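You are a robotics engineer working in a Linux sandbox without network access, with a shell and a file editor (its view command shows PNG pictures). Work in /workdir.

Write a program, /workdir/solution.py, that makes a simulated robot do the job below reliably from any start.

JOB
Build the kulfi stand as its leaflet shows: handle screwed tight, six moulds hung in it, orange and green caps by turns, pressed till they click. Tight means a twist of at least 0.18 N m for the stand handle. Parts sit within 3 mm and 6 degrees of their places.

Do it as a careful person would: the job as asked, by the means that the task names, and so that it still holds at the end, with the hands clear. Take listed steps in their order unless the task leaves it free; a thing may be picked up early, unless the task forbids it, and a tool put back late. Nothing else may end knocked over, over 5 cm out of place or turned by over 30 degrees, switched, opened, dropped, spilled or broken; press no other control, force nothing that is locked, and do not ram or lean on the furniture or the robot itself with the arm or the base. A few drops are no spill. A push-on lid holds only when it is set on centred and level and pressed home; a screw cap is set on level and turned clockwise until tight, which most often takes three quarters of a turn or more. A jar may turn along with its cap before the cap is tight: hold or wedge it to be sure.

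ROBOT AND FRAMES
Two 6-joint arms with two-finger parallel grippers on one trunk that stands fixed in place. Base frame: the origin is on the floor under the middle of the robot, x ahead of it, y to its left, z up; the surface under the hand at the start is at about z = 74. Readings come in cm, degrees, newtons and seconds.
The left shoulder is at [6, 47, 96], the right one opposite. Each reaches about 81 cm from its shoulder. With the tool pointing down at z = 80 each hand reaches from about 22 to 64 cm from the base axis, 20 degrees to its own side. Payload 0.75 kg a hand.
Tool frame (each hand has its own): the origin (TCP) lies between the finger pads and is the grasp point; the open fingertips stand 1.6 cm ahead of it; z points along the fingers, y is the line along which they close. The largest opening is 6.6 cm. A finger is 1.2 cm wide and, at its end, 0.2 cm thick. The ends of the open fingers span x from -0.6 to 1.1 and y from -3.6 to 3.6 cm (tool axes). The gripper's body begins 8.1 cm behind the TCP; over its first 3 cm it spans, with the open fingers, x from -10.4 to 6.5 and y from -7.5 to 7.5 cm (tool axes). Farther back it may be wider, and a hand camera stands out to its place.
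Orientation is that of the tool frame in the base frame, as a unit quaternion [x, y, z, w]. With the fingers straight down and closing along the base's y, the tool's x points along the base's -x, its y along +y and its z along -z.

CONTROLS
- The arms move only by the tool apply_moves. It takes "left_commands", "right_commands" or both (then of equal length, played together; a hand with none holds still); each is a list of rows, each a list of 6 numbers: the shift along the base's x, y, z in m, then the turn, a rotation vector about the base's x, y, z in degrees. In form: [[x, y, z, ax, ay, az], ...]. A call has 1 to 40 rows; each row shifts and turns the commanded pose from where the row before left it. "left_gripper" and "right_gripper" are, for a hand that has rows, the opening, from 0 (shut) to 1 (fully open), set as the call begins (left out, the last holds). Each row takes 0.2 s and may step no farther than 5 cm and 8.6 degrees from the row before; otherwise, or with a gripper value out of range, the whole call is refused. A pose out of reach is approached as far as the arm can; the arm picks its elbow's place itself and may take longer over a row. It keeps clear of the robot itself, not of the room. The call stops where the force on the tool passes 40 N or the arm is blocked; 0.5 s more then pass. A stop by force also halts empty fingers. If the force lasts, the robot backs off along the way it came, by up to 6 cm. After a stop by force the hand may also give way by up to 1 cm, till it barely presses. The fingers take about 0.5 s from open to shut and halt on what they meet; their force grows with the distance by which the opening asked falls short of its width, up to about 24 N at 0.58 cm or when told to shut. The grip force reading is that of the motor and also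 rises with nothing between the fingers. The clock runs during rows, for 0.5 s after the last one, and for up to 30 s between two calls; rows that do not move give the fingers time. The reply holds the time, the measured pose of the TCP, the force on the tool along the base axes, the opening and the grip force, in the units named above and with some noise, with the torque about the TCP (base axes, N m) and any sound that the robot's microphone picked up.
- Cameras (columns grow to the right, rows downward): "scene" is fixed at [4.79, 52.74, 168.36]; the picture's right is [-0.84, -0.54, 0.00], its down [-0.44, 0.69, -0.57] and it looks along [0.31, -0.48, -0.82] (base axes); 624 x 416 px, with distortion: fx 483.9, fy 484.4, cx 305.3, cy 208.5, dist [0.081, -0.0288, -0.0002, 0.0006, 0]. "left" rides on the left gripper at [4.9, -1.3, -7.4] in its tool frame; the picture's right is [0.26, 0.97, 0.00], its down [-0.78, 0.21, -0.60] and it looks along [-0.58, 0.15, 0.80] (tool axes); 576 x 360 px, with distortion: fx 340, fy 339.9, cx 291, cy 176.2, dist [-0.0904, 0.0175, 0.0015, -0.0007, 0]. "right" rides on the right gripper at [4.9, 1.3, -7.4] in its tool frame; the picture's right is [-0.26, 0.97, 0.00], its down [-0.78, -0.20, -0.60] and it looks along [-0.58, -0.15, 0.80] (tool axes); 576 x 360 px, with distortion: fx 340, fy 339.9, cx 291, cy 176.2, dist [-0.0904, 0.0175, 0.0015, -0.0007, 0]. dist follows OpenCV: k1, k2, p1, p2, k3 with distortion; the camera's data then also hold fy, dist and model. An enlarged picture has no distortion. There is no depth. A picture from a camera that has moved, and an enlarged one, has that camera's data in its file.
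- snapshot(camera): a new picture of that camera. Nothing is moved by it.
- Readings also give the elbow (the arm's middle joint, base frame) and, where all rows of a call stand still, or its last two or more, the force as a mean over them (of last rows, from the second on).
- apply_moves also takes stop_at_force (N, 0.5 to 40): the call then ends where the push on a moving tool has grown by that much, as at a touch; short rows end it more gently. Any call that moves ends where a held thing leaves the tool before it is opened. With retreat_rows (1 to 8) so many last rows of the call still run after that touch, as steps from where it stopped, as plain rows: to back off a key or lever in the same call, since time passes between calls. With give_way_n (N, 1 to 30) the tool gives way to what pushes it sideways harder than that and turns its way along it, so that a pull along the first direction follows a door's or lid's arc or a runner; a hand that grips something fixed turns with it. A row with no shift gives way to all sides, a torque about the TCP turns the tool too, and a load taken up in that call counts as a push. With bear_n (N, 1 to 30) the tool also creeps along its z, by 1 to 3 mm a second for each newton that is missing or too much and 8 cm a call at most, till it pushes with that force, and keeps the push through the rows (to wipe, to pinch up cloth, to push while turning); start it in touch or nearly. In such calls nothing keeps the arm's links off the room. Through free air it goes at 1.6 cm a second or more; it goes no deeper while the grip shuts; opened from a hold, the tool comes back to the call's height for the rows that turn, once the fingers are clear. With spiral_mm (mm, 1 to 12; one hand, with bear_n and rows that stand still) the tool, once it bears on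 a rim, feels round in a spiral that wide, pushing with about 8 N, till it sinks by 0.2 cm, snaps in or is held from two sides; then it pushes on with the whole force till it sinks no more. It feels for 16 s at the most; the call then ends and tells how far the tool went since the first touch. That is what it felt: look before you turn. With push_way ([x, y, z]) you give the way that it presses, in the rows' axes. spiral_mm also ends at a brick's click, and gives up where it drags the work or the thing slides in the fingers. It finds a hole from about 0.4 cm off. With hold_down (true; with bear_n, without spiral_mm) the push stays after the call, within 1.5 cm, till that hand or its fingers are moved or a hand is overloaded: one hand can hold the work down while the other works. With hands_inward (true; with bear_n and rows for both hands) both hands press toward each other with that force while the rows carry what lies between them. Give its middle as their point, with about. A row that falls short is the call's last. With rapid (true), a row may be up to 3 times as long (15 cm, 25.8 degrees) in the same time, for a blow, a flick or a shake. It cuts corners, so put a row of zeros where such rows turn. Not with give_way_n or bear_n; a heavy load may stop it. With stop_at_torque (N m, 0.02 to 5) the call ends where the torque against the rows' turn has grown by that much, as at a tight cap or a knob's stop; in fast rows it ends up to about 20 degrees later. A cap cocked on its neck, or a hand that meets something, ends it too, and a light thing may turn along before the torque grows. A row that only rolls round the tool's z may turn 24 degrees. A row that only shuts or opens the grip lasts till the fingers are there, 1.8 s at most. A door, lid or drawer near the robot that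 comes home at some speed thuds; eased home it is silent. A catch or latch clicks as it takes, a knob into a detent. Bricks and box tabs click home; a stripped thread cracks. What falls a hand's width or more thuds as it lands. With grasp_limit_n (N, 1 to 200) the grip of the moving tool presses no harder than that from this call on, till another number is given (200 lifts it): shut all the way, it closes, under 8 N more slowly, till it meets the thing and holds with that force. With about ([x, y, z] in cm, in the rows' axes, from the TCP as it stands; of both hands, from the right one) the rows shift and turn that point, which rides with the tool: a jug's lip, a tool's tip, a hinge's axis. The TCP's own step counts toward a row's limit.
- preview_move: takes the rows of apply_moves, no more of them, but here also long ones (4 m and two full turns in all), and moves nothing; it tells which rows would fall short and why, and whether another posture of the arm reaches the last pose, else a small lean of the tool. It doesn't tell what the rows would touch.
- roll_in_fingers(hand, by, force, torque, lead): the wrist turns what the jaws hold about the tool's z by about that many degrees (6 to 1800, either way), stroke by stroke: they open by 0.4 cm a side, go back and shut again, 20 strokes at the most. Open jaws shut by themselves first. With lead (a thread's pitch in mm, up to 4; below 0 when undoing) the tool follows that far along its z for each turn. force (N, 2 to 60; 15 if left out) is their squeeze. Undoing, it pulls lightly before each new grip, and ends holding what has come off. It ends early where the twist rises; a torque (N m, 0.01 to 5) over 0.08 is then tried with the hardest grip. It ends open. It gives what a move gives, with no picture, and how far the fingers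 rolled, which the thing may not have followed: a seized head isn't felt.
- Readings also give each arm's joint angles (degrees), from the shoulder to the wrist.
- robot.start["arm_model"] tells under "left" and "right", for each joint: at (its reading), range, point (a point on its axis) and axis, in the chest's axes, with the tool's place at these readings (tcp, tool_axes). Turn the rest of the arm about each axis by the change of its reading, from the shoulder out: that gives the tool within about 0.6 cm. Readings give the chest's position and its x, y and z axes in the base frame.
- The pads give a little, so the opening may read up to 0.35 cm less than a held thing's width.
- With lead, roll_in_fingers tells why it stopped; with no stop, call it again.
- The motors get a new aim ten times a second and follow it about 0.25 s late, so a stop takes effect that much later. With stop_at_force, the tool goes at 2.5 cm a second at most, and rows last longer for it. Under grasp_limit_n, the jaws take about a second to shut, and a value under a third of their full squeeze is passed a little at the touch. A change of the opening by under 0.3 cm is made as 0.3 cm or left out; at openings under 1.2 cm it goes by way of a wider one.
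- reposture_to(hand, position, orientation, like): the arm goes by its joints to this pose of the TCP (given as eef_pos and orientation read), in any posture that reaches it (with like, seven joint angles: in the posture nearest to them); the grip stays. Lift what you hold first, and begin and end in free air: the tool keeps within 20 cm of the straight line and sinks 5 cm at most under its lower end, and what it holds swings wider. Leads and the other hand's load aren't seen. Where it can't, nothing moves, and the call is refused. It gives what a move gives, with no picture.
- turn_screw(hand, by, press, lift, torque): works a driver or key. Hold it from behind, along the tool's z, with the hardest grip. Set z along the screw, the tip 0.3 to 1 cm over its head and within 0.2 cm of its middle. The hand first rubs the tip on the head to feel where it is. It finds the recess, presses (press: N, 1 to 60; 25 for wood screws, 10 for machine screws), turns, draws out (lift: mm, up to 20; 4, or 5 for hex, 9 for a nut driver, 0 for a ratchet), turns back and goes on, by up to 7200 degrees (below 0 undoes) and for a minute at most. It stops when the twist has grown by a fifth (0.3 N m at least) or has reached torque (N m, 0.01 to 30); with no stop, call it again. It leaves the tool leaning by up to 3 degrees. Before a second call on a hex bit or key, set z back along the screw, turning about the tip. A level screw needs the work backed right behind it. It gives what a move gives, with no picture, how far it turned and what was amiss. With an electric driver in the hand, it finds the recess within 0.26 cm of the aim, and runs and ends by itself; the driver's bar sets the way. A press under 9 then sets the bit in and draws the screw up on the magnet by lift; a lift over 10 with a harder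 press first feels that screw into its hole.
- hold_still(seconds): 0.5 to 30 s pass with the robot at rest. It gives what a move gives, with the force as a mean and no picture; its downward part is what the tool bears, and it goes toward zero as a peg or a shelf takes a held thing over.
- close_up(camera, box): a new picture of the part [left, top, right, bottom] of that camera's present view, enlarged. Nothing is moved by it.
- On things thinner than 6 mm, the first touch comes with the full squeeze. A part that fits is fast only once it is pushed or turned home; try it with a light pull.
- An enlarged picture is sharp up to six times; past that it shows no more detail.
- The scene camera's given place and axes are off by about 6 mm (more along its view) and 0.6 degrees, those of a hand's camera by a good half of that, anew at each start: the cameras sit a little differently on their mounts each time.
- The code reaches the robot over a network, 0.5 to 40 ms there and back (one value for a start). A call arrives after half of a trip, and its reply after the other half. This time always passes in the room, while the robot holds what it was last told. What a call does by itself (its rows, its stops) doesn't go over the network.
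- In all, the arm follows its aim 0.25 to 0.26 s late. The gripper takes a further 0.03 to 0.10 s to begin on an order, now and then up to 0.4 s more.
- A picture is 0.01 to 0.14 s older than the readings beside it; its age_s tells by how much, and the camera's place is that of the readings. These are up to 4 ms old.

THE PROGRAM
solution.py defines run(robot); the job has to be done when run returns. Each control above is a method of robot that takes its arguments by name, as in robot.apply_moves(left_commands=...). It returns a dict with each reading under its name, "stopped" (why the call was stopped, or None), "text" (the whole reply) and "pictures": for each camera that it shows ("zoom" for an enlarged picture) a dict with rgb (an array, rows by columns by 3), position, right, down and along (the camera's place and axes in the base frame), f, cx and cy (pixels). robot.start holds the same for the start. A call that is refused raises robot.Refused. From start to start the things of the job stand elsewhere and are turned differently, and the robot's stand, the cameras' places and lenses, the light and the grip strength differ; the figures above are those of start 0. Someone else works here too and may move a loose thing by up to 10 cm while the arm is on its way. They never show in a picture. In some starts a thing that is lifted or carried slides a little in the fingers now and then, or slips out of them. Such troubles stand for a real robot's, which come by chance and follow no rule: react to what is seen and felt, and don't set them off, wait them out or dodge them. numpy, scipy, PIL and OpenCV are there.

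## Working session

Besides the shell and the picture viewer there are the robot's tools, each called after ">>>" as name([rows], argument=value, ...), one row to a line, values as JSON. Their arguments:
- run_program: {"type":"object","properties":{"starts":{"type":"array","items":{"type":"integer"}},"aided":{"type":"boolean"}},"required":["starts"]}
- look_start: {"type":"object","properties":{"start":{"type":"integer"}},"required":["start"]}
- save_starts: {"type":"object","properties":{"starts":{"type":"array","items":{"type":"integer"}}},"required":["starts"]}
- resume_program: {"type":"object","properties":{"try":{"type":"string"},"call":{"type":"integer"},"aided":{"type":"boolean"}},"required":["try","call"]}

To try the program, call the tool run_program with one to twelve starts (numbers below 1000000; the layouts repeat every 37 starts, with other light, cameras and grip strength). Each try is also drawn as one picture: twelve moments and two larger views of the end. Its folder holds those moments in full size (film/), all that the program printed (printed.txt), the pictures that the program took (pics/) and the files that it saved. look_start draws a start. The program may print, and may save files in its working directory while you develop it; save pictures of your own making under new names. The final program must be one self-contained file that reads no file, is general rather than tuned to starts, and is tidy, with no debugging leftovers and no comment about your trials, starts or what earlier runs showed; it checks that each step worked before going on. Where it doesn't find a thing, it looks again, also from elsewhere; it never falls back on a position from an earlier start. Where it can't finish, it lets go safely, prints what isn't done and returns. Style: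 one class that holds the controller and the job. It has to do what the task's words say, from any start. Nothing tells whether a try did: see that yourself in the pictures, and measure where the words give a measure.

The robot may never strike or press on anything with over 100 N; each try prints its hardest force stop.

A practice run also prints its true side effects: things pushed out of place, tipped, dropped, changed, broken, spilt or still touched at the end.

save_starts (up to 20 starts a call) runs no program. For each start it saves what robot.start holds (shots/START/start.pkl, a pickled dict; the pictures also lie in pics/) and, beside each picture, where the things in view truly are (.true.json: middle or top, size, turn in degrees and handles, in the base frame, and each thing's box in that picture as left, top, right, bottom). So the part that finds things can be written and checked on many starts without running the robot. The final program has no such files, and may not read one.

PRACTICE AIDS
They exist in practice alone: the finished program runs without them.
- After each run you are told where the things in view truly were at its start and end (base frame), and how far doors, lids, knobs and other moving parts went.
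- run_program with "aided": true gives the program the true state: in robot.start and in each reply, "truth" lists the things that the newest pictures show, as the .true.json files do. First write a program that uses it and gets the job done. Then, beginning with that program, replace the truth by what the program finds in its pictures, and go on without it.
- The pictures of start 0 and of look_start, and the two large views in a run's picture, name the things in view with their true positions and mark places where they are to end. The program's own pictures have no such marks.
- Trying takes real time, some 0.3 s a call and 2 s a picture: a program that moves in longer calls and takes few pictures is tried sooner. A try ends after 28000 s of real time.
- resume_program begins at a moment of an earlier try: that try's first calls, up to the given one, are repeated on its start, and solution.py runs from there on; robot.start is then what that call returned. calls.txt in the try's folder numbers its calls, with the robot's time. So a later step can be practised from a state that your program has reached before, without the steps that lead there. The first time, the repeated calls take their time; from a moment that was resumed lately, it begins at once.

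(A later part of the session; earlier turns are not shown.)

```bash
cd /workdir && cat src/70_job.py
```

```text
    # ------------------------------------------------------------ the stand

    def rod_tip(self):
        return top_of(self.part_named('foot'))

    def rod_goal(self, kind):
        """A part's seat on the rod; its way there starts high enough for the rod to show beneath it."""
        seat = point_on(self.part_named('foot'), ROD_SEATS[kind])
        hover = self.rod_tip()[2] - seat[2] + 2.2 + 0.6 * SHAPES[kind].profile[:, 0].max()
        return thing(kind, seat, np.eye(3), way=np.outer(np.linspace(1, hover, 4), UP))

    def fit_at(self, part, origin, yaw=0.0):
        part.origin, part.frame, part.place = origin, spin(2, yaw), 'fitted'

    def shift_stand(self, shift, angle=0.0):
        pivot, rotation = self.rod_tip(), spin(2, angle)
        for part in self.fitted(*PARTS):
            part.origin, part.frame = pivot + shift + rotation @ (part.origin - pivot), rotation @ part.frame

    def measure_stand(self, views, shift=0.25, yaws=(0,), places=()):
        """Moves all that is fitted to where the views show the stand, near where it was or at one of the places.

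        False if they don't show it.
        """
        foot, *riders = self.fitted(*PARTS)
        blockers = self.blockers(foot, *riders) + bodies_of(self.load(arm) for arm in self.arms if arm.held)
        riders = [seen_from(part, foot.origin, foot.frame) for part in riders]
        spread = np.diag([shift, shift, 0.25, 0.3, 0.3, 9 * shift])
        fits = [(fit(thing('foot', place, spin(2, yaw) @ foot.frame), views, spread, blockers, riders), abs(yaw))
                for place, yaw in product([foot.origin, *places], yaws if self.fitted('disc') else (0,))]
        found = max(fits, key=lambda pair: pair[0].support - 0.0003 * pair[1])[0]
        if found.support < 0.36 or found.evidence < 80:
            return False
        self.shift_stand(top_of(found) - top_of(foot), turn_of(found.frame @ foot.frame.T)[2])
        return True

    def view_stand(self, count=2):
        """Looks at the whole stand from several sides, and around it if it has been moved. Gives the views, or none."""
        for distances in ((28, 35), (36, 42), (28, 35)):
            views = self.look_at(self.rod_tip() - 2 * UP, 11, count, distances, (35, 50, 62))
            if self.measure_stand(views, 0.8, (0, 20, -20)):
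                return views
            self.search_stand()
        return []

    def search_stand(self):
        """Finds the stand anew near where it was."""
        foot, key = self.part_named('foot'), self.fitted('foot', 'disc')[-1]
        views = self.look_at(key.origin, 30, 4, (36, 42), (10, 25, 40))
        level = key.origin[2] - (BOARD_TOP if key.kind == 'disc' else TABLE)
        guesses = search([key.kind], key.origin, 12, views, rise=level)[:3] if views else []
        places = [np.r_[guess.origin[:2], foot.origin[2]] for _, guess in guesses]
        self.measure_stand(views, 0.6, range(-180, 180, 20), places)

    def sight(self, arm, point):
        """Measures where the stand is below the held part, in pictures of both that the other hand takes.

        False if the stand doesn't show where it is thought to be.
        """
        load = self.load(arm)
        views = self.look_at((point + load.origin) / 2, length(point - load.origin) / 2 + 4.5, 2, (26, 33, 42),
                             (55, 64, 72), [self.other(arm)]) or [self.picture(arm)]
        disagreement = middle_of(load) - middle_of(self.measure_hold(arm, views, (0.25, 0.25, 0.25)))
        seen = self.measure_stand(views)
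        self.shift_stand(disagreement * seen)
        arm.hold.origin += disagreement @ self.tool(arm)[1]
        return seen

    def sinks_over(self, arm, tip):
        """Lowers the held part over a tip. True if it is seen to go down, and a cap to stay level."""
        self.settle_at(arm, *self.placing_pose(arm, tip + 0.4 * UP, UP), arm.hold.origin, 0.12)
        if self.lower(arm, tip - 1.1 * UP, UP, 0.3) > 0.68 or not self.still_holds(arm):
            return False
        hold = arm.hold
        load = self.measure_hold(arm, [self.picture(arm)])
        arm.hold = hold
        return load.origin[2] < tip[2] - 0.35 and (tilt_of(load) < 4 or load.kind not in CAPS)

    def slip_over(self, arm, base):
        """Gets the held part onto the top of the rod or of a mould, taking aim anew till that enters it."""
        hover, hold = self.load(arm).origin, arm.hold
        for shifts in PECKS:
            if not self.sight(arm, top_of(base)):
                break
            for tip in top_of(base) + shifts:
                if self.sinks_over(arm, tip):
                    return True
                self.glide(arm, *self.placing_pose(arm, tip + 3 * UP, UP), settle=1)
                if not self.still_holds(arm):
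                    return False
                self.measure_hold(arm, [self.picture(arm)])
                if not arm.sure or angle_between(arm.hold.frame[:, 2], hold.frame[:, 2]) > 12:
                    return False
            self.glide(arm, *self.placing_pose(arm, hover, UP), settle=1)
        return False

    # ------------------------------------------------------------ the steps of the leaflet

    def choose_site(self, foot):
        """The straight way on the table to the best site for the foot, and the loose parts that lie in that way."""
        loose, radius = self.others(foot)[1:], foot.shape.profile[0, 0]
        sites, _ = self.free_sites(radius + 0.3, self.obstacles(foot, *loose))
        ways = np.linspace(foot.origin * [1, 1, 0] + TABLE * UP, sites, 30)
        gaps = np.array([KDTree(skin_of(part)[:, :2]).query(ways[..., :2])[0] for part in loose]) - radius
        in_way = (gaps.min(1) < np.minimum(gaps[:, 0] - 0.1, 0.7)) | (gaps[:, -1] < 1.5)
        rims = ways[:, :, None] + (radius - 0.3) * heading(np.arange(0, 360, 15.0))
        near, far = np.sort([length((sites - shoulder(arm.side))[:, :2]) for arm in self.arms], 0)
        cost = (0.1 * far + 1.5 * np.maximum(near - 54, 0) + (self.ground(rims) > TABLE).any(2).sum(0) * 5
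                + np.where(in_way, 1.5, 0.1 * np.maximum(4.5 - gaps[:, -1], 0) ** 2).sum(0))
        return ways[:, cost.argmin()], [part for part, blocks in zip(loose, in_way[:, cost.argmin()]) if blocks]

    def plan_slide(self, foot, way):
        """The cheapest grasp on the rod with which an arm follows a way, and that arm's turn along it; or None."""
        points, options = self.obstacles(foot), []
        spot = thing('foot', foot.origin, np.eye(3), way=UP[None], misses=foot.misses)
        for arm, (hold, cost) in product(self.arms, holds_for('foot')):
            sights = bearing(way - shoulder(arm.side))
            for visit in self.visits(arm, hold, [spot]):
                visit.turns = spin(2, sights - sights[0])
                qs = self.joints_for(arm, *tool_for(hold, way, visit.turns @ visit.frame @ hold.frame))
                visit.cost, visit.laden = visit.cost + cost + np.maximum(2 - joint_room(qs).min() / 7, 0) ** 2, qs[::3]
                if joint_room(qs).min() > 1 and abs(np.diff(qs, axis=0)).max() < 15:
                    options.append(visit)
        return self.best_visit(sorted(options, key=lambda each: each.cost), points)

    def place_foot(self):
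        """Slides the foot, which is too heavy to lift at arm's length, to where both hands reach it well."""
        foot = self.part_named('foot')
        for _ in range(6):
            self.free_hands()
            if not self.locate(foot):
                return False
            way, in_way = self.choose_site(foot)
            if in_way:
                area = np.concatenate([circle(place, UP, 9, 24)[0] for place in way[::3]] + [way])
                if not self.put_aside(in_way[0], area):
                    return False
            elif length(way[-1] - way[0]) < 2 and foot.place == 'confirmed':
                self.fit_at(foot, foot.origin)
                return True
            else:
                visit = length(way[-1] - way[0]) >= 2 and self.plan_slide(foot, way)
                if visit and self.grip(foot, visit):
                    self.note_hold(visit.arm, foot)
                    tcp, frame = self.tool(visit.arm)
                    places = way + visit.turns @ (tcp - foot.origin * [1, 1, 0] - TABLE * UP) + 0.1 * UP
                    self.follow(visit.arm, self.joints_for(visit.arm, places, visit.turns @ frame), settle=1,
                                touching=True)
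                    self.release(visit.arm, visit.opening)
                foot.misses += 1
                self.confirm(foot)
        return False

    def thread(self, kind):
        """Puts the sleeve, the disc or the handle on the rod."""
        part = self.part_named(kind)
        if part.place != 'hand' and self.locate(part) and self.nested(part) and self.check_seat(part):
            return True
        visit = self.deliver([part], [self.rod_goal(kind)])
        if not visit:
            return False
        arm = visit.arm
        if self.slip_over(arm, self.part_named('foot')):
            start = self.load(arm).origin
            way = start[2] - self.rod_goal(kind).origin[2]
            for sunk in np.linspace(0, way, int(way / 1.2) + 2)[1:] if kind != 'handle' else ():
                if self.lower(arm, start - sunk * UP, UP) > 0.5:
                    break
            self.release(arm, visit.opening)
        return not arm.held and self.check_seat(part)

    def check_seat(self, part):
        """Looks whether a part sits in its place on the rod; the handle may still stand on top of its thread."""
        views, goal = self.view_stand(), self.rod_goal(part.kind)
        spread = np.diag([0.1, 0.1, 0.4, 1, 1, 6])
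        guesses = [thing(part.kind, nest, spin(2, yaw))
                   for nest, yaw in product(self.nests(part.kind), (0, 20, 40) if part.kind == 'disc' else (0,))]
        found = max((fit(guess, views, spread, self.blockers(guess, part)) for guess in guesses), key=lambda f: f.support)
        above = found.origin[2] - goal.origin[2]
        if found.support * tint_of(found, views, self.blockers(found, part)) < 0.3 or not self.nested(found):
            part.place = 'lost'
        elif above < (THREAD + 0.35 if part.kind == 'handle' else 0.35):
            self.fit_at(part, goal.origin + above * UP * (part.kind == 'handle'), bearing(found.frame[:, 0]))
        else:
            self.move_to(part, found)
            part.place = 'confirmed'
        return part.place == 'fitted'

    def roll(self, arm, to, sink=0.0, **options):
        """Turns the wrist to an angle, counted clockwise from above, while the hand sinks by so much."""
        tcp, frame = self.tool(arm, arm.aim)
        lowered = self.joints_for(arm, tcp - sink * UP, frame)
        if sink:
            self.command(arm, [arm.aim, lowered])
        return self.command(arm, [arm.aim, np.r_[arm.aim[:5], arm.side * to]], 2.8, settle=2, **options)

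    def tighten(self, arm):
        """Turns the gripped handle on slowly, pressing the stand to the table. Gives the greatest twist felt."""
        twist = 0.0
        for sink in (0.4, 0.3, 0, 0.3, 0, 0.3, 0, 0):
            self.roll(arm, arm.side * arm.aim[5] + 3, sink)
            twist = max(twist, arm.torque[2])
            if twist > 2 * TIGHT:
                break
        return twist

    def screw_handle(self):
        """Screws the handle down, stroke by stroke, till it is tight and sits on the disc's hub."""
        handle = self.part_named('handle')
        spot = thing('handle', handle.origin, np.eye(3), way=UP[None], misses=handle.misses)
        visits = [visit for arm in self.arms for visit in self.visits(arm, hold_of('handle', 7.15, 0.6, 0, 0), [spot])
                  if arm.side * visit.empty[0, 5] < -130]
        visit = self.best_visit(sorted(visits, key=lambda each: each.cost), self.obstacles(handle))
        twist = 0.0
        if visit and self.grip(handle, visit):
            arm = visit.arm
            for _ in range(10):
                if not self.roll(arm, STROKE, 0.13, stop_at_torque=0.15) or arm.torque[2] > 0.12:
                    twist = self.tighten(arm)
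                if twist > 1.5 * TIGHT:
                    break
                self.set_grip(arm, visit.opening)
                self.roll(arm, -STROKE)
                self.set_grip(arm, 0, settle=1)
            self.set_grip(arm, visit.opening)
            self.withdraw(arm)
        handle.misses += 1
        self.tight = (self.check_seat(handle) and twist > 1.5 * TIGHT
                      and handle.origin[2] < self.rod_goal('handle').origin[2] + 0.3)
        return self.tight

    def disc_holes(self):
        return self.holes()[len(RACK_HOLES):]

    def note_hung(self):
        """Counts the moulds that are seen to hang in the disc as fitted."""
        for mould, hole in product(self.unfitted('mould'), self.disc_holes()):
            def hangs():
                return length((hole - point_on(mould, HANG)) * [1, 1, 0.7]) < 0.7 and tilt_of(mould) < 7

            near = mould.place != 'hand' and length(hole - point_on(mould, HANG)) < 2
            if near and (mould.place == 'doubtful' or not hangs()):
                self.confirm(mould)
            if mould.place in ('loose', 'confirmed') and hangs():
                self.fit_at(mould, hole - HANG * UP)

    def hang_mould(self):
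        """Hangs one more mould in the disc: lying ones first, wherever they get; then the far holes are filled."""
        before = len(self.fitted('mould'))
        self.note_hung()
        moulds = self.unfitted('mould')
        holes = sorted((hole for hole in self.free_holes() if length(self.disc_holes() - hole).min() < 1),
                       key=lambda hole: -length(hole - self.rack.origin))
        lying = [mould for mould in moulds if tilt_of(mould) > 45 or mould.place == 'hand']
        for parts, goals in ((lying, holes), (moulds, holes[:1]), (moulds, holes), (self.fitted('mould'), holes[:1])):
            arm = parts and self.fetch(parts, self.hole_spots(goals))
            if arm:
                visit = self.bring(arm, self.hole_spots(goals))
                if visit and (self.measure_stand([self.picture(arm)])
                              or self.sight(arm, point_on(visit.spot, HANG))):
                    hole = min(self.disc_holes(), key=lambda each: length(each - visit.spot.origin))
                    self.put(arm, self.hole_spots([hole])[0], visit.opening)
                break
        self.note_hung()
        return len(self.fitted('mould')) > before

    def press_home(self, arm, seat):
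        """Presses a cap down ever harder till it clicks, or till the fingers slide on it."""
        seat = np.r_[self.load(arm).origin[:2], seat[2]]
        for push in np.arange(0, 30, 2.5):
            if ('snap' in self.heard or arm.force[2] > HARDEST_PRESS
                    or self.lower(arm, seat - 0.3 * UP, UP, push=push) < -0.2):
                break
        self.lower(arm, seat + 0.1 * UP, UP)
        return 'snap' in self.heard

    def press_from_above(self, arm, cap, seat):
        """Presses a cap that lies level on its mould with the tips of the shut fingers."""
        if not self.remeasure(cap, [self.picture(arm)], 2.5) or length(cap.origin - seat) > 0.6 or tilt_of(cap) > 6:
            return False
        frame = self.tool(arm)[1]
        arm.hold = thing(cap.kind, FINGERTIP - cap.shape.height * UP @ frame, frame.T)
        self.set_grip(arm, 0)
        if self.settle_at(arm, *self.placing_pose(arm, seat + UP, UP)):
            self.press_home(arm, seat)
        self.withdraw(arm)
        return 'snap' in self.heard

    def cap_mould(self):
        """Presses a cap on one more mould, in the colour that its place in the ring asks for."""
        caps = self.fitted(*CAPS)
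        bare = [mould for mould in self.fitted('mould') if all(length((cap.origin - mould.origin)[:2]) > 3 for cap in caps)]
        mould = max(bare, key=lambda each: length(each.origin - self.cap_board.origin))
        kinds = CAPS
        if caps:
            steps = angle_between(*((each.origin - self.rod_tip()) * [1, 1, 0] for each in (mould, caps[0]))) / 60
            kinds = [CAPS[(CAPS.index(caps[0].kind) + round(steps)) % 2]]
        seat = top_of(mould) - CAP_DEPTH * UP
        visit = self.deliver(self.unfitted(*kinds), [thing(kinds[0], seat, np.eye(3), way=np.outer([1.5, 4], UP))])
        if not visit:
            return False
        arm, cap = visit.arm, visit.arm.held
        self.heard = ''
        if not self.slip_over(arm, mould):
            return False
        seat = top_of(mould) - CAP_DEPTH * UP
        clicked = self.press_home(arm, seat)
        self.release(arm, visit.opening)
        if clicked or self.press_from_above(arm, cap, seat):
            self.fit_at(cap, seat)
        else:
            cap.place = 'doubtful'
        return cap.place == 'fitted'

    # ------------------------------------------------------------ the whole job

    def steps_left(self):
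        """What is still to be done, in the leaflet's order: its description, its parts and the step that does it."""
        steps = [('stand the foot in reach', self.unfitted('foot'), self.place_foot)]
        steps += [(f'put the {kind} on the rod', self.unfitted(kind), partial(self.thread, kind)) for kind in ROD_SEATS]
        steps += [('screw the handle tight', [] if self.tight else [self.part_named('handle')], self.screw_handle),
                  ('hang the moulds', self.unfitted('mould'), self.hang_mould),
                  ('press the caps on', self.unfitted(*CAPS), self.cap_mould)]
        return [Record(words=words, parts=parts, do=do) for words, parts, do in steps if parts]

    def inspect(self):
        """Looks the finished stand over. A cap that doesn't show in its place counts as lost."""
        views = self.view_stand(3)
        for cap in self.fitted(*CAPS) if views else ():
            found = self.rate(cap, views, cap)
            if found.rating < 0.7 or length(found.origin - cap.origin) > 0.5:
                cap.place = 'lost'
        return bool(views) and not self.steps_left()

    def assemble(self):
        """Does one step after the other, and tries again where one fails. True once the stand is seen to be right."""
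        for _ in range(60):
            steps = self.steps_left()
            if not steps and self.inspect():
                return True
            self.failures = 0 if steps and steps[0].do() else self.failures + 1
            if self.failures == 9:
                break
            if self.failures and self.fitted('foot'):
                self.view_stand()
            if self.failures in (2, 4, 6):
                self.free_hands()
        self.free_hands()
        return False

    def build(self):
        self.survey()
        self.calibrate()
        self.take_stock()
        for part in self.parts:
            self.locate(part)
        done = self.assemble()
        for arm in self.arms:
            self.travel(arm, HOME)
        if done:
            print('The kulfi stand is built.')
        else:
            print('Not done:', ', '.join(step.words for step in self.steps_left()) or 'check the finished stand')
```

```bash
cd /workdir && cat src/65_handling.py
```

```text
    # ------------------------------------------------------------ going places

    def travel(self, arm, goal):
        """Goes to a posture around everything known. False if there is no way or the arm was stopped."""
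        other = self.other(arm)
        if abs(other.q - HOME).max() > 10 and other.held is None and self.crowds(arm, goal):
            self.go_round(other, HOME)
        return self.go_round(arm, goal)

    def go_round(self, arm, goal):
        for margin, speed in ((2.2, 0.9), (0.9, 0.4)):
            chain = self.route(arm, goal, margin)
            if chain is not None:
                speed *= 1 if arm.held is None else 0.7
                path = np.concatenate([self.sweep(arm, a, b, speed) for a, b in zip(chain, chain[1:])])
                arrived = self.follow(arm, path, settle=1)
                low, high = joint_play(arm.q, WEIGHTS.get(arm.held.kind, 0) if arm.held else 0)
                if arrived and (arm.astray or (abs(arm.q - arm.aim - (low + high) / 2) > (high - low) / 2 + 0.8).any()):
                    self.reposture(arm, arm.aim)
                return arrived
        return False

    def crowds(self, arm, goal):
        """Whether the other arm is near the direct way to a posture."""
        points = skin_of_bodies(self.arm_bodies(self.other(arm)))
        for q in np.linspace(arm.q, goal, 8):
            tcp, _, _, wrist = self.links(arm, q)
            if min(length(points - tcp).min(), length(points - (tcp + wrist) / 2).min()) < 15:
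                return True
        return False

    def glide(self, arm, tcp, frame, step=1.0, **options):
        """Moves the tool straight to a pose, by so many cm a row. The other hand makes way if it has to."""
        start, facing = self.tool(arm)
        rotation = turn_of(frame @ facing.T)
        count = int(max(length(tcp - start), length(rotation) / 4) / step) + 1
        shares = np.arange(1, count + 1)[:, None] / count
        path = self.joints_for(arm, start + shares * (tcp - start), turn(shares * rotation) @ facing)
        if abs(np.diff(path, axis=0, prepend=[arm.q])).max() > 30:
            return False
        return self.follow(arm, path, **options) or (
            'other arm' in self.said and self.go_round(self.other(arm), HOME) and self.follow(arm, path, **options))

    def miss_of(self, arm, tcp, frame, point):
        """How far a point that rides with the tool is from where it would be with the tool at a pose."""
        now, facing = self.tool(arm)
        return now + facing @ point - tcp - frame @ point

    def settle_at(self, arm, tcp, frame, point=(0, 0, 0), tolerance=0.15):
        """Moves to a pose in free air, and corrects until a point on the tool is there."""
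        for attempt in range(6):
            if not self.glide(arm, tcp, frame, settle=1):
                return False
            miss = self.miss_of(arm, tcp, frame, point)
            if (length(miss * [1, 1, 0.25]) < tolerance * (1 + 0.15 * attempt)
                    or (length(miss) > 0.6 and unit(miss) @ arm.force > 12)):
                break
        return length(miss) < 0.7

    def set_grip(self, arm, gap, **options):
        return self.command(arm, [arm.aim] * 2, grip=gap, **options)

    # ------------------------------------------------------------ looking

    def close_picture(self, arm, point, radius):
        """An enlarged picture of what lies around a point."""
        tcp, frame = self.tool(arm)
        lens = self.lenses[arm.side]
        view = Record(**vars(lens))
        view.eye, view.frame = tcp + frame @ lens.eye, frame @ lens.frame
        size = np.array(lens.rgb.shape[1::-1])
        half = size * min(0.5, radius * lens.focal[0] / length(point - view.eye) / size[1])
        centre = np.clip(project(view, point), half, size - half)
        return self.picture(arm, [*(centre - half), *(centre + half)] if half[1] < 0.4 * size[1] else None)

    def look_at(self, point, radius, count=2, distances=(22, 28, 35), leans=(15, 30, 45), arms=None):
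        """Enlarged pictures of a place from different sides, by the free hands."""
        views = []
        arms = arms or sorted(self.arms, key=lambda each: length(shoulder(each.side) - point))
        for arm in [each for each in arms if each.held is None]:
            while len(views) < count and any(self.travel(arm, q) for q in islice(
                    self.viewpoints(arm, point, distances, leans, views), 3)):
                if arm.grip < FULL_GAP:
                    self.set_grip(arm, FULL_GAP)
                views.append(self.close_picture(arm, point, radius))
        return views

    def move_to(self, part, found):
        part.origin, part.frame = found.origin, found.frame

    def remeasure(self, part, views, within=0.8):
        """Updates a part's pose if the views show it about where it is thought to be. Gives how sure that is, or 0."""
        found = self.rate(part, views, part)
        if found.rating < 0.8 or length(middle_of(found) - middle_of(part)) > within:
            return 0.0
        self.move_to(part, found)
        return found.rating

    def confirm(self, part):
        """Looks at a part from two sides, and at a cap for its open side. It counts as lost if it isn't there."""
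        before = middle_of(part)
        views = self.look_at(before, 4 + part.shape.profile[:, 0].max())
        if part.kind in CAPS and self.remeasure(part, views, 2.0):
            sides = [fit(guess, views, 0.02 * loose_spread(guess), self.blockers(part)) for guess in (part, flipped(part))]
            self.move_to(part, max(sides, key=lambda found: (found.support - 0.4) * found.evidence))
        rating = self.remeasure(part, views, 2.0)
        if rating:
            part.place = 'confirmed' if rating > 1 and length(middle_of(part) - before) < 0.8 else 'loose'
        elif views:
            part.place = 'lost'

    def search_for(self, part, centre):
        """Looks for a lost part around a place: as parts usually rest, then as it may have fallen."""
        views = self.look_at(centre * [1, 1, 0] + BOARD_TOP * UP, 30, 4, (36, 42), (10, 25, 40))
        centres = centre + box((-8, 8), (-8, 8), (0,))
        for ways in (((rest_poses, 0),), FALLS):
            found = self.candidates(part.kind, [thing(part.kind, nest, np.eye(3)) for nest in self.nests(part.kind)],
                                    views, 12, part)
            for way in ways:
                found += self.candidates(part.kind, self.guesses([part.kind], views, centres, *way), views, 60, part)
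            for best in sorted(found, key=lambda each: -each.rating)[:3]:
                if best.rating > 0.6:
                    self.move_to(part, best)
                    self.confirm(part)
                if part.place != 'lost':
                    return

    def locate(self, part):
        """Makes sure of where a part is: looks at it, then around it, then all over the table."""
        if part.place == 'doubtful':
            self.confirm(part)
        last = middle_of(part)
        for centre in [last, *sorted(self.table_tiles()[::2], key=lambda tile: length((tile - last)[:2]))]:
            if part.place == 'lost':
                self.search_for(part, centre)
        return part.place != 'lost'

    # ------------------------------------------------------------ taking and letting go

    def take(self, part, visit):
        """Grips a part and lifts it. False if it isn't in the hand then."""
        if self.grip(part, visit):
            return self.lift(visit.arm, part, visit.spot.way)
        part.place = 'doubtful'
        return False

    def grip(self, part, visit):
        """Looks at a part from just before the grasp, and shuts the fingers on it. False if they don't find it."""
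        arm = visit.arm
        self.move_to(part, visit.spot)
        if not self.travel(arm, visit.empty[-1]):
            return False
        if abs(arm.grip - visit.opening) > 0.1:
            self.set_grip(arm, visit.opening)
        views = [self.picture(arm)]
        seen = self.remeasure(part, views)
        if part.place != 'confirmed' and (not seen or angle_between(part.frame[:, 2], visit.spot.frame[:, 2]) > 7):
            return False
        tcp, frame = self.grasp_pose(visit, part)
        if seen and self.suits(visit, part) and self.glide(arm, tcp - 4 * frame[:, 2], frame, settle=1):
            self.remeasure(part, views + [self.picture(arm)])
            tcp, frame = self.grasp_pose(visit, part)
        free = (self.suits(visit, part) and self.settle_at(arm, tcp - 2.2 * frame[:, 2], frame)
                and self.glide(arm, tcp, frame, 0.5, settle=1, stop_at_force=22))
        if free and length(self.miss_of(arm, tcp, frame, np.zeros(3))) > 0.2:
            self.glide(arm, tcp, frame, 0.5, settle=1, touching=True)
        if free and length(self.miss_of(arm, tcp, frame, np.zeros(3))) < 0.5:
            self.set_grip(arm, 0, settle=1)
            if abs(arm.gap - width_of(visit.hold) + 0.15) < 0.45:
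                return True
            self.set_grip(arm, visit.opening)
        self.withdraw(arm)
        return False

    def withdraw(self, arm):
        """Draws the open hand back along its fingers."""
        tcp, frame = self.tool(arm)
        self.glide(arm, tcp - BACK[1] * frame[:, 2], frame, 0.6)
        self.glide(arm, tcp - BACK[-1] * frame[:, 2], frame, 1.5, settle=1)

    def grasp_pose(self, visit, found):
        """The tool pose of a planned grasp on the part as it has been found since."""
        planned = visit.frame @ visit.hold.frame
        return tool_for(visit.hold, found.origin, swing(planned[:, 2], found.frame[:, 2]) @ planned)

    def suits(self, visit, found):
        """Whether a planned grasp still suits the arm for the part as it has been found since."""
        tcp, frame = self.grasp_pose(visit, found)
        qs = self.joints_for(visit.arm, tcp - BACK[:, None] * frame[:, 2], frame)
        return (joint_room(qs).min() > -3 and abs(qs - visit.empty).max() < 25
                and self.hand_room(visit.arm, qs[0], visit.opening, self.obstacles(found)) > -0.4)

    def note_hold(self, arm, part):
        """Notes that a hand holds a part; shutting has brought it to the middle between the fingers."""
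        hold = seen_from(part, *self.tool(arm))
        axis = hold.frame[:, 2]
        arm.hold = thing(part.kind, hold.origin * [1, 0, 1], swing(axis, unit(axis * [1, 0, 1])) @ hold.frame)
        arm.held, arm.width, arm.sure, part.place = part, arm.gap, True, 'hand'

    def lift(self, arm, part, way):
        """Lifts a part that has just been gripped. False if it doesn't come along."""
        tcp, frame = self.tool(arm)
        self.note_hold(arm, part)
        corners = np.r_[[np.zeros(3)], way]
        shifts = np.concatenate([np.linspace(a, b, int(length(b - a) / 0.7) + 2)[1:] for a, b in zip(corners, corners[1:])])
        self.follow(arm, self.joints_for(arm, tcp + shifts, frame), settle=1)
        return self.still_holds(arm)

    def still_holds(self, arm):
        """Whether the fingers are still on the part; if not, it counts as lost from where the hand is."""
        if arm.astray:
            self.set_grip(arm, 0, settle=2)
        if arm.gap > 0.35:
            return True
        self.move_to(arm.held, self.load(arm))
        arm.held.place, arm.held = 'lost', None
        return False

    def measure_hold(self, arm, views, shifts=(0.15, 0.04, 0.15)):
        """Updates how the part sits in the fingers from pictures taken in the present pose. Gives where it is."""
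        tcp, frame = self.tool(arm)
        guess, blockers = self.load(arm), self.blockers(self.load(arm))
        turns = frame * [0.7, 3, 0.7]
        spread = np.c_[np.r_[frame * shifts, np.zeros((3, 3))],
                       np.r_[np.cross(np.radians(turns.T), middle_of(guess) - tcp).T, turns]]
        found, slid = (fit(guess, views, scale * spread, blockers) for scale in (1, 4))
        if slid.support > found.support + 0.08:
            found = slid
        if found.support < SURE[guess.kind] + 0.05:
            guesses = [thing(guess.kind, tcp + rotation @ (guess.origin - tcp) + slide * frame[:, 2], rotation @ guess.frame)
                       for rotation in turn(np.outer([-40, -20, 0, 20, 40], frame[:, 1])) for slide in (-1.3, 0, 1)]
            slid = max((fit(each, views, 3 * spread, blockers) for each in guesses), key=lambda each: each.support)
            found = slid if slid.support > found.support + 0.15 else found
        arm.hold = seen_from(found, tcp, frame)
        arm.sure = found.support > SURE[guess.kind] - 0.05 and abs(arm.gap - arm.width) < 0.7
        return found

    def release(self, arm, opening):
        """Opens the fingers and draws the hand back; gives a picture from there."""
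        part = arm.held
        self.move_to(part, self.load(arm))
        self.set_grip(arm, opening)
        arm.held, part.place = None, 'loose'
        self.withdraw(arm)
        return self.picture(arm)

    def bring(self, arm, goals):
        """Carries the held part to above the best of the goals. Gives that visit, or None."""
        self.measure_hold(arm, [self.picture(arm)])
        for _ in range(3):
            hold = arm.hold
            visit = self.plan_placing(arm, goals)
            arrived = visit and self.travel(arm, visit.laden[-1])
            if not self.still_holds(arm) or not visit:
                return None
            self.measure_hold(arm, [self.picture(arm)])
            if arrived and length(skin_of(arm.hold) - skin_of(hold)).max() < 1.2:
                return visit
        return None

    def placing_pose(self, arm, origin, axis):
        """The tool pose nearest to the present one that has the held part at an origin, along an axis."""
        frame = self.tool(arm)[1] @ arm.hold.frame
        return tool_for(arm.hold, origin, swing(frame[:, 2], axis) @ frame)

    def lower(self, arm, origin, axis, step=0.4, push=0.0):
        """Moves the held part to where it may touch something. Gives how far it stays above that."""
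        self.glide(arm, *self.placing_pose(arm, origin, axis), step, settle=1, touching=True, push=push)
        return self.load(arm).origin[2] - origin[2]

    def put(self, arm, goal, opening):
        """Lowers the held part to a spot below it, lets go, and looks where it has come to rest."""
        part = arm.held
        self.settle_at(arm, *self.placing_pose(arm, goal.origin + 2 * UP, goal.frame[:, 2]))
        self.lower(arm, goal.origin - 0.15 * UP, goal.frame[:, 2], 0.3)
        if not self.still_holds(arm):
            return False
        if not self.remeasure(part, [self.release(arm, opening)]):
            part.place = 'doubtful'
        return True

    def set_down(self, arm, goals):
        """Puts the held part down at one of the goals."""
        visit = self.bring(arm, goals)
        return bool(visit) and self.put(arm, visit.spot, visit.opening)

    def free_hands(self):
        """Puts down whatever a hand holds: on a free spot, or else gently on what is below it."""
        for arm in self.arms:
            part = arm.held
            for _ in range(2):
                if arm.held and self.still_holds(arm):
                    self.set_down(arm, self.parking_spots(part))
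            if arm.held:
                tcp, frame = self.tool(arm)
                lowest = skin_of(carried(arm.hold, tcp, frame))[:, 2].min()
                self.glide(arm, tcp - (lowest - TABLE) * UP, frame, 0.4, touching=True, stop_at_force=12)
                self.release(arm, arm.gap + 1.2)
                part.place = 'doubtful'

    def fetch(self, parts, goals):
        """Gets one of the parts into a hand, held so that it can be put at one of the goals. Gives that arm, or None."""
        for _ in range(8):
            for arm in self.arms:
                if any(arm.held is part for part in parts) and arm.sure and self.plan_placing(arm, goals):
                    return arm
            self.free_hands()
            found = [part for part in parts if self.locate(part)]
            plan = self.plan_move(found, goals) or (self.plan_clearing(found, goals) if self.failures else None)
            if plan is None:
                return None
            if not self.take(plan.part, plan.take):
                plan.part.misses += 1
            elif plan.direct:
                return plan.take.arm
            else:
                self.set_down(plan.take.arm, [plan.put.spot])
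        return None

    def deliver(self, parts, goals):
        """Takes one of the parts and brings it to above one of the goals. Gives that visit, or None."""
        arm = self.fetch(parts, goals)
        visit = arm and self.bring(arm, goals)
        return visit if visit and arm.sure else None

    def put_aside(self, part, area):
        """Moves a loose part to a spot away from an area, given by points."""
        visit = self.deliver([part], self.parking_spots(part, area))
        return bool(visit) and self.put(visit.arm, visit.spot, visit.opening)
```

```bash
cd /workdir && cat src/55_world.py src/60_planning.py
```

```text
    # ------------------------------------------------------------ what is where

    def ground(self, points):
        """Height of the table or board under points."""
        height = np.full(points.shape[:-1], TABLE)
        for board in (self.rack, self.cap_board):
            height[(abs((points - board.origin) @ board.frame[:, :2]) < np.array(BOARD) + 0.3).all(-1)] = BOARD_TOP
        return height

    def others(self, *but):
        """The parts that lie or stand somewhere, and the rack."""
        return [self.rack] + [part for part in self.parts if part.place not in ('hand', 'lost')
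                              and not any(part is each for each in but)]

    def blockers(self, part, *but):
        """Bodies that may hide the part."""
        return self.leaflet + bodies_of(other for other in self.others(part, *but)
                                        if length((other.origin - part.origin)[:2]) < 30)

    def obstacles(self, *but):
        return np.concatenate([self.scenery] + [skin_of(part) for part in self.others(*but)])

    def rate(self, guess, views, replaces=None):
        """Fits a guess, and rates by outline and colour how sure it is that such a part is there."""
        blockers = self.blockers(guess, replaces)
        found = fit(guess, views, loose_spread(guess), blockers)
        found.rating = (found.support * (0.4 + 0.6 * min(1, 1.4 * tint_of(found, views, blockers)))
                        * found.evidence / (found.evidence + 8) / SURE[found.kind])
        if self.overlaps(found, replaces) or not self.rests(found, replaces):
            found.rating = 0.0
        return found

    def rests(self, found, replaces):
        """Whether something bears a part where it is found."""
        skin = skin_of(found)
        lowest = skin[skin[:, 2].argmin()]
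        return lowest[2] > TABLE - 0.6 and (lowest[2] < BOARD_TOP + 1.2 or self.nested(found) or any(
            distance_to(body, skin).min() < 0.5 for body in bodies_of(self.others(replaces))))

    def holes(self):
        """The middles of the holes in which moulds may hang: the rack's, then the disc's once that is screwed down."""
        return np.concatenate([np.array([middle for middle, _ in each.shape.holes]) @ each.frame.T + each.origin
                               for each in [self.rack] + (self.fitted('disc') if self.tight else [])])

    def nests(self, kind):
        """The origins at which a kind of part may stand in a hole, on the rod or on a mould."""
        if kind == 'mould':
            return list(self.holes() - HANG * UP)
        if kind in CAPS:
            return [top_of(mould) - CAP_DEPTH * UP for mould in self.fitted('mould')]
        return [point_on(foot, ROD_SEATS[kind] + up) for foot in self.fitted('foot') for up in (0, 1, 2) if kind != 'foot']

    def nested(self, part):
        return tilt_of(part) < 20 and any(length(nest + part.shape.height / 2 * UP - middle_of(part)) < 1.2
                                          for nest in self.nests(part.kind))

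    def part_named(self, kind):
        return next(part for part in self.parts if part.kind == kind)

    def fitted(self, *kinds):
        return [part for part in self.parts if part.kind in kinds and part.place == 'fitted']

    def unfitted(self, *kinds):
        return [part for part in self.parts if part.kind in kinds and part.place != 'fitted']

    def free_holes(self, *but):
        moulds = [point_on(part, HANG) for part in self.others(*but) if part.kind == 'mould']
        return [hole for hole in self.holes() if all(length(hole - mould) > 3 for mould in moulds)]

    def hole_spots(self, holes):
        return [thing('mould', hole - HANG * UP, np.eye(3), way=np.outer([1, 3, 5, LIFTS['mould']], UP)) for hole in holes]

    def overlaps(self, found, replaces=None):
        """Whether a part would lie in the same space as a known one."""
        core = np.linspace(point_on(found, 0.7), point_on(found, found.shape.height - 0.7), 5)
        nested = self.nested(found)
        near = [other for other in self.others(replaces) if length(other.origin - found.origin) < 30
                and (other.shape.height == found.shape.height or not nested)]
        return any(distance_to(body, core).min() < 0.3 for body in bodies_of(near) + self.leaflet)

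    def guesses(self, kinds, views, centres, poses=rest_poses, rise=0.0):
        """Poses that match the views in the squares around the centres, best first."""
        found = []
        for centre in centres:
            best = views_of(np.array([*centre[:2], TABLE + 2 + rise]), views, 6)
            found += search(kinds, centre, 8, best, poses=poses, rise=rise)[:25 * len(kinds)] if best else []
        return [guess for _, guess in sorted(found, key=lambda entry: -entry[0])]

    def candidates(self, kind, guesses, views, count, replaces=None):
        """The first guesses of a kind that don't clash with known parts, fitted and sorted by their rating."""
        rated = []
        for guess in guesses:
            if len(rated) == count:
                break
            if guess.kind == kind and not self.overlaps(guess, replaces) and not any(
                    length(middle_of(guess) - middle_of(other)) < 1 and angle_between(
                        guess.frame[:, 2], other.frame[:, 2]) < 20 for other in rated):
                rated.append(self.rate(guess, views_of(middle_of(guess), views, 8), replaces))
        return sorted(rated, key=lambda found: -found.rating)

    def table_tiles(self):
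        front = self.table_edge.origin[0]
        return box(front + np.array([7, 23, 39]), self.rack.origin[1] + np.arange(22, -80, -16), (0,))

    def take_stock(self):
        """Finds every part in the survey pictures; the doubtful ones get a close look."""
        guesses = self.guesses(list(PARTS), self.views, self.table_tiles())
        for kind, count in PARTS.items():
            for found in self.candidates(kind, guesses, self.views, 160 if kind == 'mould' else 12):
                if count and found.rating > 0.5 and not self.overlaps(found):
                    self.parts.append(thing(kind, found.origin, found.frame, misses=0,
                                            place='loose' if found.rating > 1 else 'doubtful'))
                    count -= 1
            board = self.cap_board if kind in (*CAPS, 'disc') else self.rack
            self.parts += [thing(kind, board.origin - 3 * X, np.eye(3), misses=0, place='lost') for _ in range(count)]

    # ------------------------------------------------------------ planning

    def surroundings(self, arm, *but):
        """Points that the arm has to keep clear of."""
        other = self.other(arm)
        load = [skin_of(self.load(other))] if other.held else []
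        return np.concatenate([self.obstacles(*but), skin_of_bodies(self.arm_bodies(other)), *load])

    def room(self, bodies, origin, frame, points, raised=0.0):
        """How far bodies, given in a frame, stay from the points and the ground.

        Beside the mould board, where other things lie, the ground counts as raised. Elsewhere it may come closer.
        """
        local = (points - origin) @ frame
        corners = np.concatenate([body.corners for body in bodies])
        local = local[((local > corners.min(0) - 3) & (local < corners.max(0) + 3)).all(1)]
        corners = corners @ frame.T + origin
        beside = (corners - self.rack.origin) @ self.rack.frame[:, 1] > BOARD[1] + 4
        above = (corners[:, 2] - self.ground(corners) - raised * beside).min()
        return min(above + np.clip(1.5 * above, 0, 0.35), *(distance_to(body, local).min(initial=3) for body in bodies))

    def hand_room(self, arm, q, gap, points):
        """The least room that fingers, gripper and forearm have in a posture."""
        tcp, frame, elbow, wrist = self.links(arm, q)
        bodies = gripper(arm.side, round(gap * 10))
        forearm = frame_along(unit(wrist - elbow))
        return min(self.room(bodies[:2], tcp, frame, points), self.room(bodies[2:], tcp, frame, points, 4.5) - 0.3,
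                   self.room([FOREARM_BODY], elbow, forearm, points[points[:, 2] > wrist[2] - 8]) - 0.5,
                   base_room(arm.side, q))

    def travel_room(self, arm, q, points):
        """The least room of the hand and what it holds; a load away from the table counts as having none."""
        room = self.hand_room(arm, q, arm.gap, points)
        if arm.held is None:
            return room
        load = carried(arm.hold, *self.tool(arm, q))
        inside = min((middle_of(load) - self.table_edge.origin) @ self.table_edge.frame[:, 0],
                     (middle_of(load) - self.cap_board.origin) @ self.cap_board.frame[:, 1] + BOARD[1] + 3)
        return min(room, inside, self.room(load.shape.bodies, load.origin, load.frame, points, 4.5))

    def route(self, arm, goal, margin):
        """The shortest chain of joint postures to the goal that keeps a margin, or None."""
        points = self.surroundings(arm)
        ends = np.array([arm.q, goal])
        tcps, frames = self.tool(arm, ends)
        inward = unit((shoulder(arm.side) - tcps) * [1, 1, 0])
        vias = [self.joints_for(arm, tcps + up * UP + back * inward, frames) for up in (3, 7, 12, 19) for back in (0, 7)]
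        vias += [self.joints_for(arm, tcps - back * frames[:, :, 2], frames) for back in (5, 12)]
        chance = np.random.default_rng(0)
        between = ends[0] + chance.random((40, 1)) * (ends[1] - ends[0])
        vias += [between + chance.normal([0, -15, -5, 0, 0, 0], [12, 12, 18, 20, 20, 20], (40, 6)), [HOME]]
        nodes = np.array([*ends] + [q for q in np.concatenate(vias)
                                    if joint_room(q) > 0 and self.travel_room(arm, q, points) > margin])
        places = self.tool(arm, nodes)[0]
        cost = (length(places[:, None] - places) + 0.15 * length(nodes[:, None] - nodes) + 3
                + 0.4 * np.maximum(places[:, 2], places[:, None, 2]) - 0.4 * TABLE)
        end_rooms = np.array([self.travel_room(arm, q, points) for q in ends])

        @lru_cache(None)
        def is_free(i, j):
            for q in self.sweep(arm, nodes[i], nodes[j], 0.4):
                needed = min(margin, (end_rooms - 0.25 + 0.15 * length(self.tool(arm, q)[0] - tcps)).min())
                if self.travel_room(arm, q, points) < needed:
                    return False
            return True

        while True:
            before = dijkstra(cost, indices=1, return_predecessors=True)[1]
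            if before[0] < 0:
                return None
            chain = [0]
            while chain[-1] != 1 and is_free(chain[-1], before[chain[-1]]):
                chain.append(before[chain[-1]])
            if chain[-1] == 1:
                return nodes[chain]
            cost[chain[-1], before[chain[-1]]] = cost[before[chain[-1]], chain[-1]] = 0

    def way_out(self, part):
        """Shifts that take a part from where it lies up into free air, first sideways if it lies under something."""
        if self.nested(part):
            return np.outer(np.linspace(1, LIFTS.get(part.kind, 4), 4), UP)
        points = self.obstacles(part)
        start = min(0.3, self.room(part.shape.bodies, part.origin + 0.5 * UP, part.frame, points))
        best, best_room = None, -np.inf
        for distance, azimuth in [(0, 0), *product((1.5, 3, 5, 7), range(0, 360, 30))]:
            aside = [0.5 * UP + share * distance * heading(azimuth) for share in (0.33, 0.67, 1)]
            way = np.array(aside[:3 if distance else 0] + [aside[-1] + up * UP for up in (0.7, 2, 4)])
            room = min(self.room(part.shape.bodies, part.origin + shift, part.frame, points)
                       for shift in [*way, way[-1] + 2 * UP])
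            if room > start - 0.15:
                return way
            if room > best_room:
                best, best_room = way, room
        return best

    def spots_of(self, part):
        """Where a part is, as spots to take it from; either end of a lying sleeve may be its top."""
        way = self.way_out(part)
        poses = [(part.origin, part.frame if part.kind == 'disc' else resting_frame(part.frame[:, 2]))]
        if part.kind == 'sleeve':
            poses.append((top_of(part), resting_frame(-part.frame[:, 2])))
        return [thing(part.kind, *pose, way=way, misses=part.misses) for pose in poses]

    def visits(self, arm, hold, spots):
        """The ways to have a held thing at one of the spots that the joints allow, cheapest first.

        Each has the postures on the way in with open fingers, and those on the way out with the thing.
        """
        found = []
        for spot in spots:
            tcps, tools = tool_for(hold, spot.origin, spot.frame @ spin(2, np.arange(0, 360, 15.0)))
            places = np.concatenate([tcps[:, None] - BACK[:, None] * tools[:, None, :, 2], tcps[:, None] + spot.way], 1)
            qs = self.joints_for(arm, places, tools[:, None])
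            spare = joint_room(qs).min(1)
            cost = (0.008 * angle_between(tools[:, :, 2], -UP) + 4 * tools[:, 2, 1] ** 2 + np.maximum(2 - spare / 7, 0) ** 2
                    + 0.001 * length(qs[:, 0] - HOME) + getattr(spot, 'cost', 0)
                    + getattr(spot, 'misses', 0) * self.chance.exponential(1.5, len(qs)))
            found += [Record(arm=arm, hold=hold, spot=spot, cost=cost[k], tcp=tcps[k], frame=tools[k],
                             empty=qs[k, :len(BACK)], laden=qs[k, len(BACK):])
                      for k in np.flatnonzero((spare > 1) & (np.ptp(qs, axis=1).max(1) < 90))]
        return sorted(found, key=lambda visit: visit.cost)

    def is_stuck(self):
        """Whether it is time for tight and unusual grasps."""
        return self.failures > 1

    def best_visit(self, visits, points, limit=np.inf):
        """The visit that is cheapest once its tightness is counted, with the opening that suits it; or None."""
        best, least = None, LEAST_ROOM[self.is_stuck()]
        for visit in visits:
            if visit.cost >= limit:
                break
            arm, width = visit.arm, width_of(visit.hold)
            near = points[length(points - visit.tcp) < 45]
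            for spare in (1.6, 1.1, 0.7):
                room = self.hand_room(arm, visit.empty[0], width + spare, near)
                for q in visit.empty[1:] if room > least else ():
                    room = min(room, self.hand_room(arm, q, width + spare, near))
                for q in visit.laden if room > least else ():
                    room = min(room, self.hand_room(arm, q, width, near))
                cost = visit.cost + max(2.4 - 4 * room, 0) ** 2 + 0.3 * (1.6 - spare)
                if room > least and cost < limit:
                    best, limit = Record(**{**vars(visit), 'cost': cost, 'opening': width + spare}), cost
                if room > spare / 2 - 0.35 or room < -0.85:
                    break
        return best

    def plan_placing(self, arm, goals):
        """The best way to put the held part at one of the goals, or a little above it if the fingers need that."""
        for rise in (0, 0.3, 0.6):
            spots = [Record(**{**vars(goal), 'origin': goal.origin + rise * UP}) for goal in goals]
            visit = self.best_visit(self.visits(arm, arm.hold, spots), self.obstacles())
            if visit:
                return visit
        return None

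    def plan_transfer(self, part, starts, goals, limit=np.inf):
        """The cheapest way to take a part from one of some spots to one of some others with one grasp, or None."""
        options = []
        for arm in self.arms:
            points = self.obstacles(part)
            for hold, cost in holds_for(part.kind, self.is_stuck()):
                takes = self.visits(arm, hold, starts)
                puts = takes and self.visits(arm, hold, goals)
                if puts:
                    options.append((cost + takes[0].cost + puts[0].cost, cost, takes, puts, points))
        best = None
        for least, cost, takes, puts, points in sorted(options, key=lambda option: option[0]):
            if least >= limit:
                break
            take = self.best_visit(takes, points, limit - cost - puts[0].cost)
            put = take and self.best_visit(puts, points, limit - cost - take.cost)
            if put:
                limit = cost + take.cost + put.cost
                best = Record(take=take, put=put, cost=limit)
        return best

    def free_sites(self, radius, points):
        """Level places on the table that are clear of the points within a radius, and how much more room each has."""
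        edge = self.table_edge
        sites = box(np.arange(radius + 0.7, 42, 1.0), np.arange(-45, 46, 1.0), (0,)) @ edge.frame.T + edge.origin
        rims = self.ground(sites[:, None] + (radius + 0.2) * heading(np.arange(0, 360, 15.0)))
        sites[:, 2] = rims[:, 0]
        sites = sites[(np.ptp(rims, axis=1) == 0) & ((sites - self.rack.origin) @ self.rack.frame[:, 1] < BOARD[1])
                      & ((sites - self.cap_board.origin) @ self.cap_board.frame[:, 1] > -BOARD[1])]
        spare = KDTree(points[:, :2]).query(sites[:, :2])[0] - radius
        return sites[spare > 0.4], spare[spare > 0.4]

    def parking_spots(self, part, area=()):
        """Spots away from an area where a part may be put down, to be taken anew with another grasp or hand.

        A cap is stood on its rim only to turn it over.
        """
        lying = part.kind in LYING_TILTS and (part.kind not in CAPS or tilt_of(part) > 100)
        radius = max(part.shape.height / 2 + 1 if lying else 0, part.shape.profile[:, 0].max() + 0.3)
        frames = [] if part.kind == 'mould' else [np.eye(3)]
        frames += list(spin(2, np.arange(0, 360, 45.0)) @ spin(1, LYING_TILTS[part.kind])) if lying else []
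        sites, spare = self.free_sites(radius, np.array([*self.obstacles(part), *area]))
        left, right = (length((sites - shoulder(arm.side))[:, :2]) for arm in self.arms)
        cost = 0.1 * np.maximum(3 - spare, 0) ** 2 + 0.2 * np.maximum(self.table_edge.origin[0] + 10 - sites[:, 0], 0)
        spots = self.hole_spots(hole for hole in self.free_holes(part)
                                if part.kind == 'mould' and all(length((hole - point)[:2]) > 2.5 for point in area))
        for reach in [np.maximum(left, right), left, right][:len(sites)] * (2 if lying else 5):
            best = (cost + 0.1 * np.maximum(reach - 45, 0)).argmin()
            for frame in frames:
                offset = part.shape.height / 2 * frame[:, 2] * [1, 1, 0] + (part.shape.skin @ frame[2]).min() * UP
                spots.append(thing(part.kind, sites[best] - offset, frame, way=np.outer([1, 4], UP)))
            cost = cost + 5 * (length(sites - sites[best]) < (8 if lying else 4))
        return spots

    def plan_move(self, parts, goals):
        """The cheapest transfer of one of the parts to a goal, or else to a spot from which it gets there; or None."""
        best, limit = None, np.inf
        starts = [self.spots_of(part) for part in parts]
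        for part, spots in zip(parts, starts):
            plan = self.plan_transfer(part, spots, goals, limit)
            if plan:
                best, limit = Record(part=part, direct=True, **vars(plan)), plan.cost
        for part, spots in zip(parts, starts):
            if limit < DETOUR_COST + 2 or (best and not best.direct):
                break
            stops = [spot for spot in self.parking_spots(part) if length(middle_of(spot) - middle_of(part)) > 2
                     or angle_between(spot.frame[:, 2], part.frame[:, 2]) > 30]
            for spot in stops:
                onward = self.plan_transfer(part, [spot], goals, min(limit - DETOUR_COST, 9))
                spot.cost = onward.cost + DETOUR_COST if onward else np.inf
            plan = self.plan_transfer(part, spots, [spot for spot in stops if spot.cost < limit], limit)
            if plan:
                best = Record(part=part, direct=False, **vars(plan))
        return best

    def plan_clearing(self, parts, goals):
        """The move of a loose neighbour that is in the way of taking one of the parts, or None."""
        for part in parts:
            skin = KDTree(skin_of(part))
            near = sorted((other for other in self.others(part)[1:] if other.place != 'fitted' and other.kind != 'foot'),
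                          key=lambda other: skin.query(skin_of(other))[0].min())[:4]
            area = middle_of(part) + box(range(-9, 10, 3), range(-9, 10, 3), (0,))
            everything = self.parts
            for count, other in enumerate(near, 1):
                self.parts = [each for each in everything if not any(each is gone for gone in near[:count])]
                helps = self.plan_move([part], goals)
                self.parts = everything
                plan = helps and self.plan_transfer(other, self.spots_of(other), self.parking_spots(other, area))
                if plan:
                    return Record(part=other, direct=False, **vars(plan))
                if helps:
                    break
        return None

    def viewpoints(self, arm, point, distances, leans, seen):
        """Free postures from which the arm's camera sees a point: near the present one, unlike the views seen."""
        grid = np.array(list(product(distances, range(0, 360, 15), leans, range(0, 360, 20))), float).T
        tcps, frames = aimed_camera(arm.side, point, *grid)
        qs, eyes = self.joints_for(arm, tcps, frames), tcps + frames @ lens_place(arm.side)
        cost = (0.004 * length(qs - arm.q) + 0.02 * grid[0] + np.maximum(1 - joint_room(qs) / 12, 0)
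                + 0.15 * self.chance.random(len(qs)))
        for view in seen:
            cost += 4 * np.maximum(1 - angle_between(eyes - point, view.eye - point) / 70, 0)
        other = self.other(arm)
        bodies = bodies_of(part for part in self.others() if length(skin_of(part) - point).min() > 2.3)
        bodies += [PLATFORM, *self.leaflet, *(self.arm_bodies(other)[2:] if other.held else [])]
        points = self.surroundings(arm) if other.held else self.obstacles()
        probes = point + 1.2 * np.r_[np.zeros((1, 3)), heading(90.0 * np.arange(4)), [UP]]
        given = []
        for covered, k in product((1, 4, 6), [k for k in np.argsort(cost) if joint_room(qs[k]) > 3][:400]):
            if (all(length(qs[k] - q) > 30 for q in given) and hidden(probes, eyes[k], bodies).sum() <= covered
                    and self.hand_room(arm, qs[k], FULL_GAP, points) > 2.3):
                given.append(qs[k])
                yield qs[k]
```

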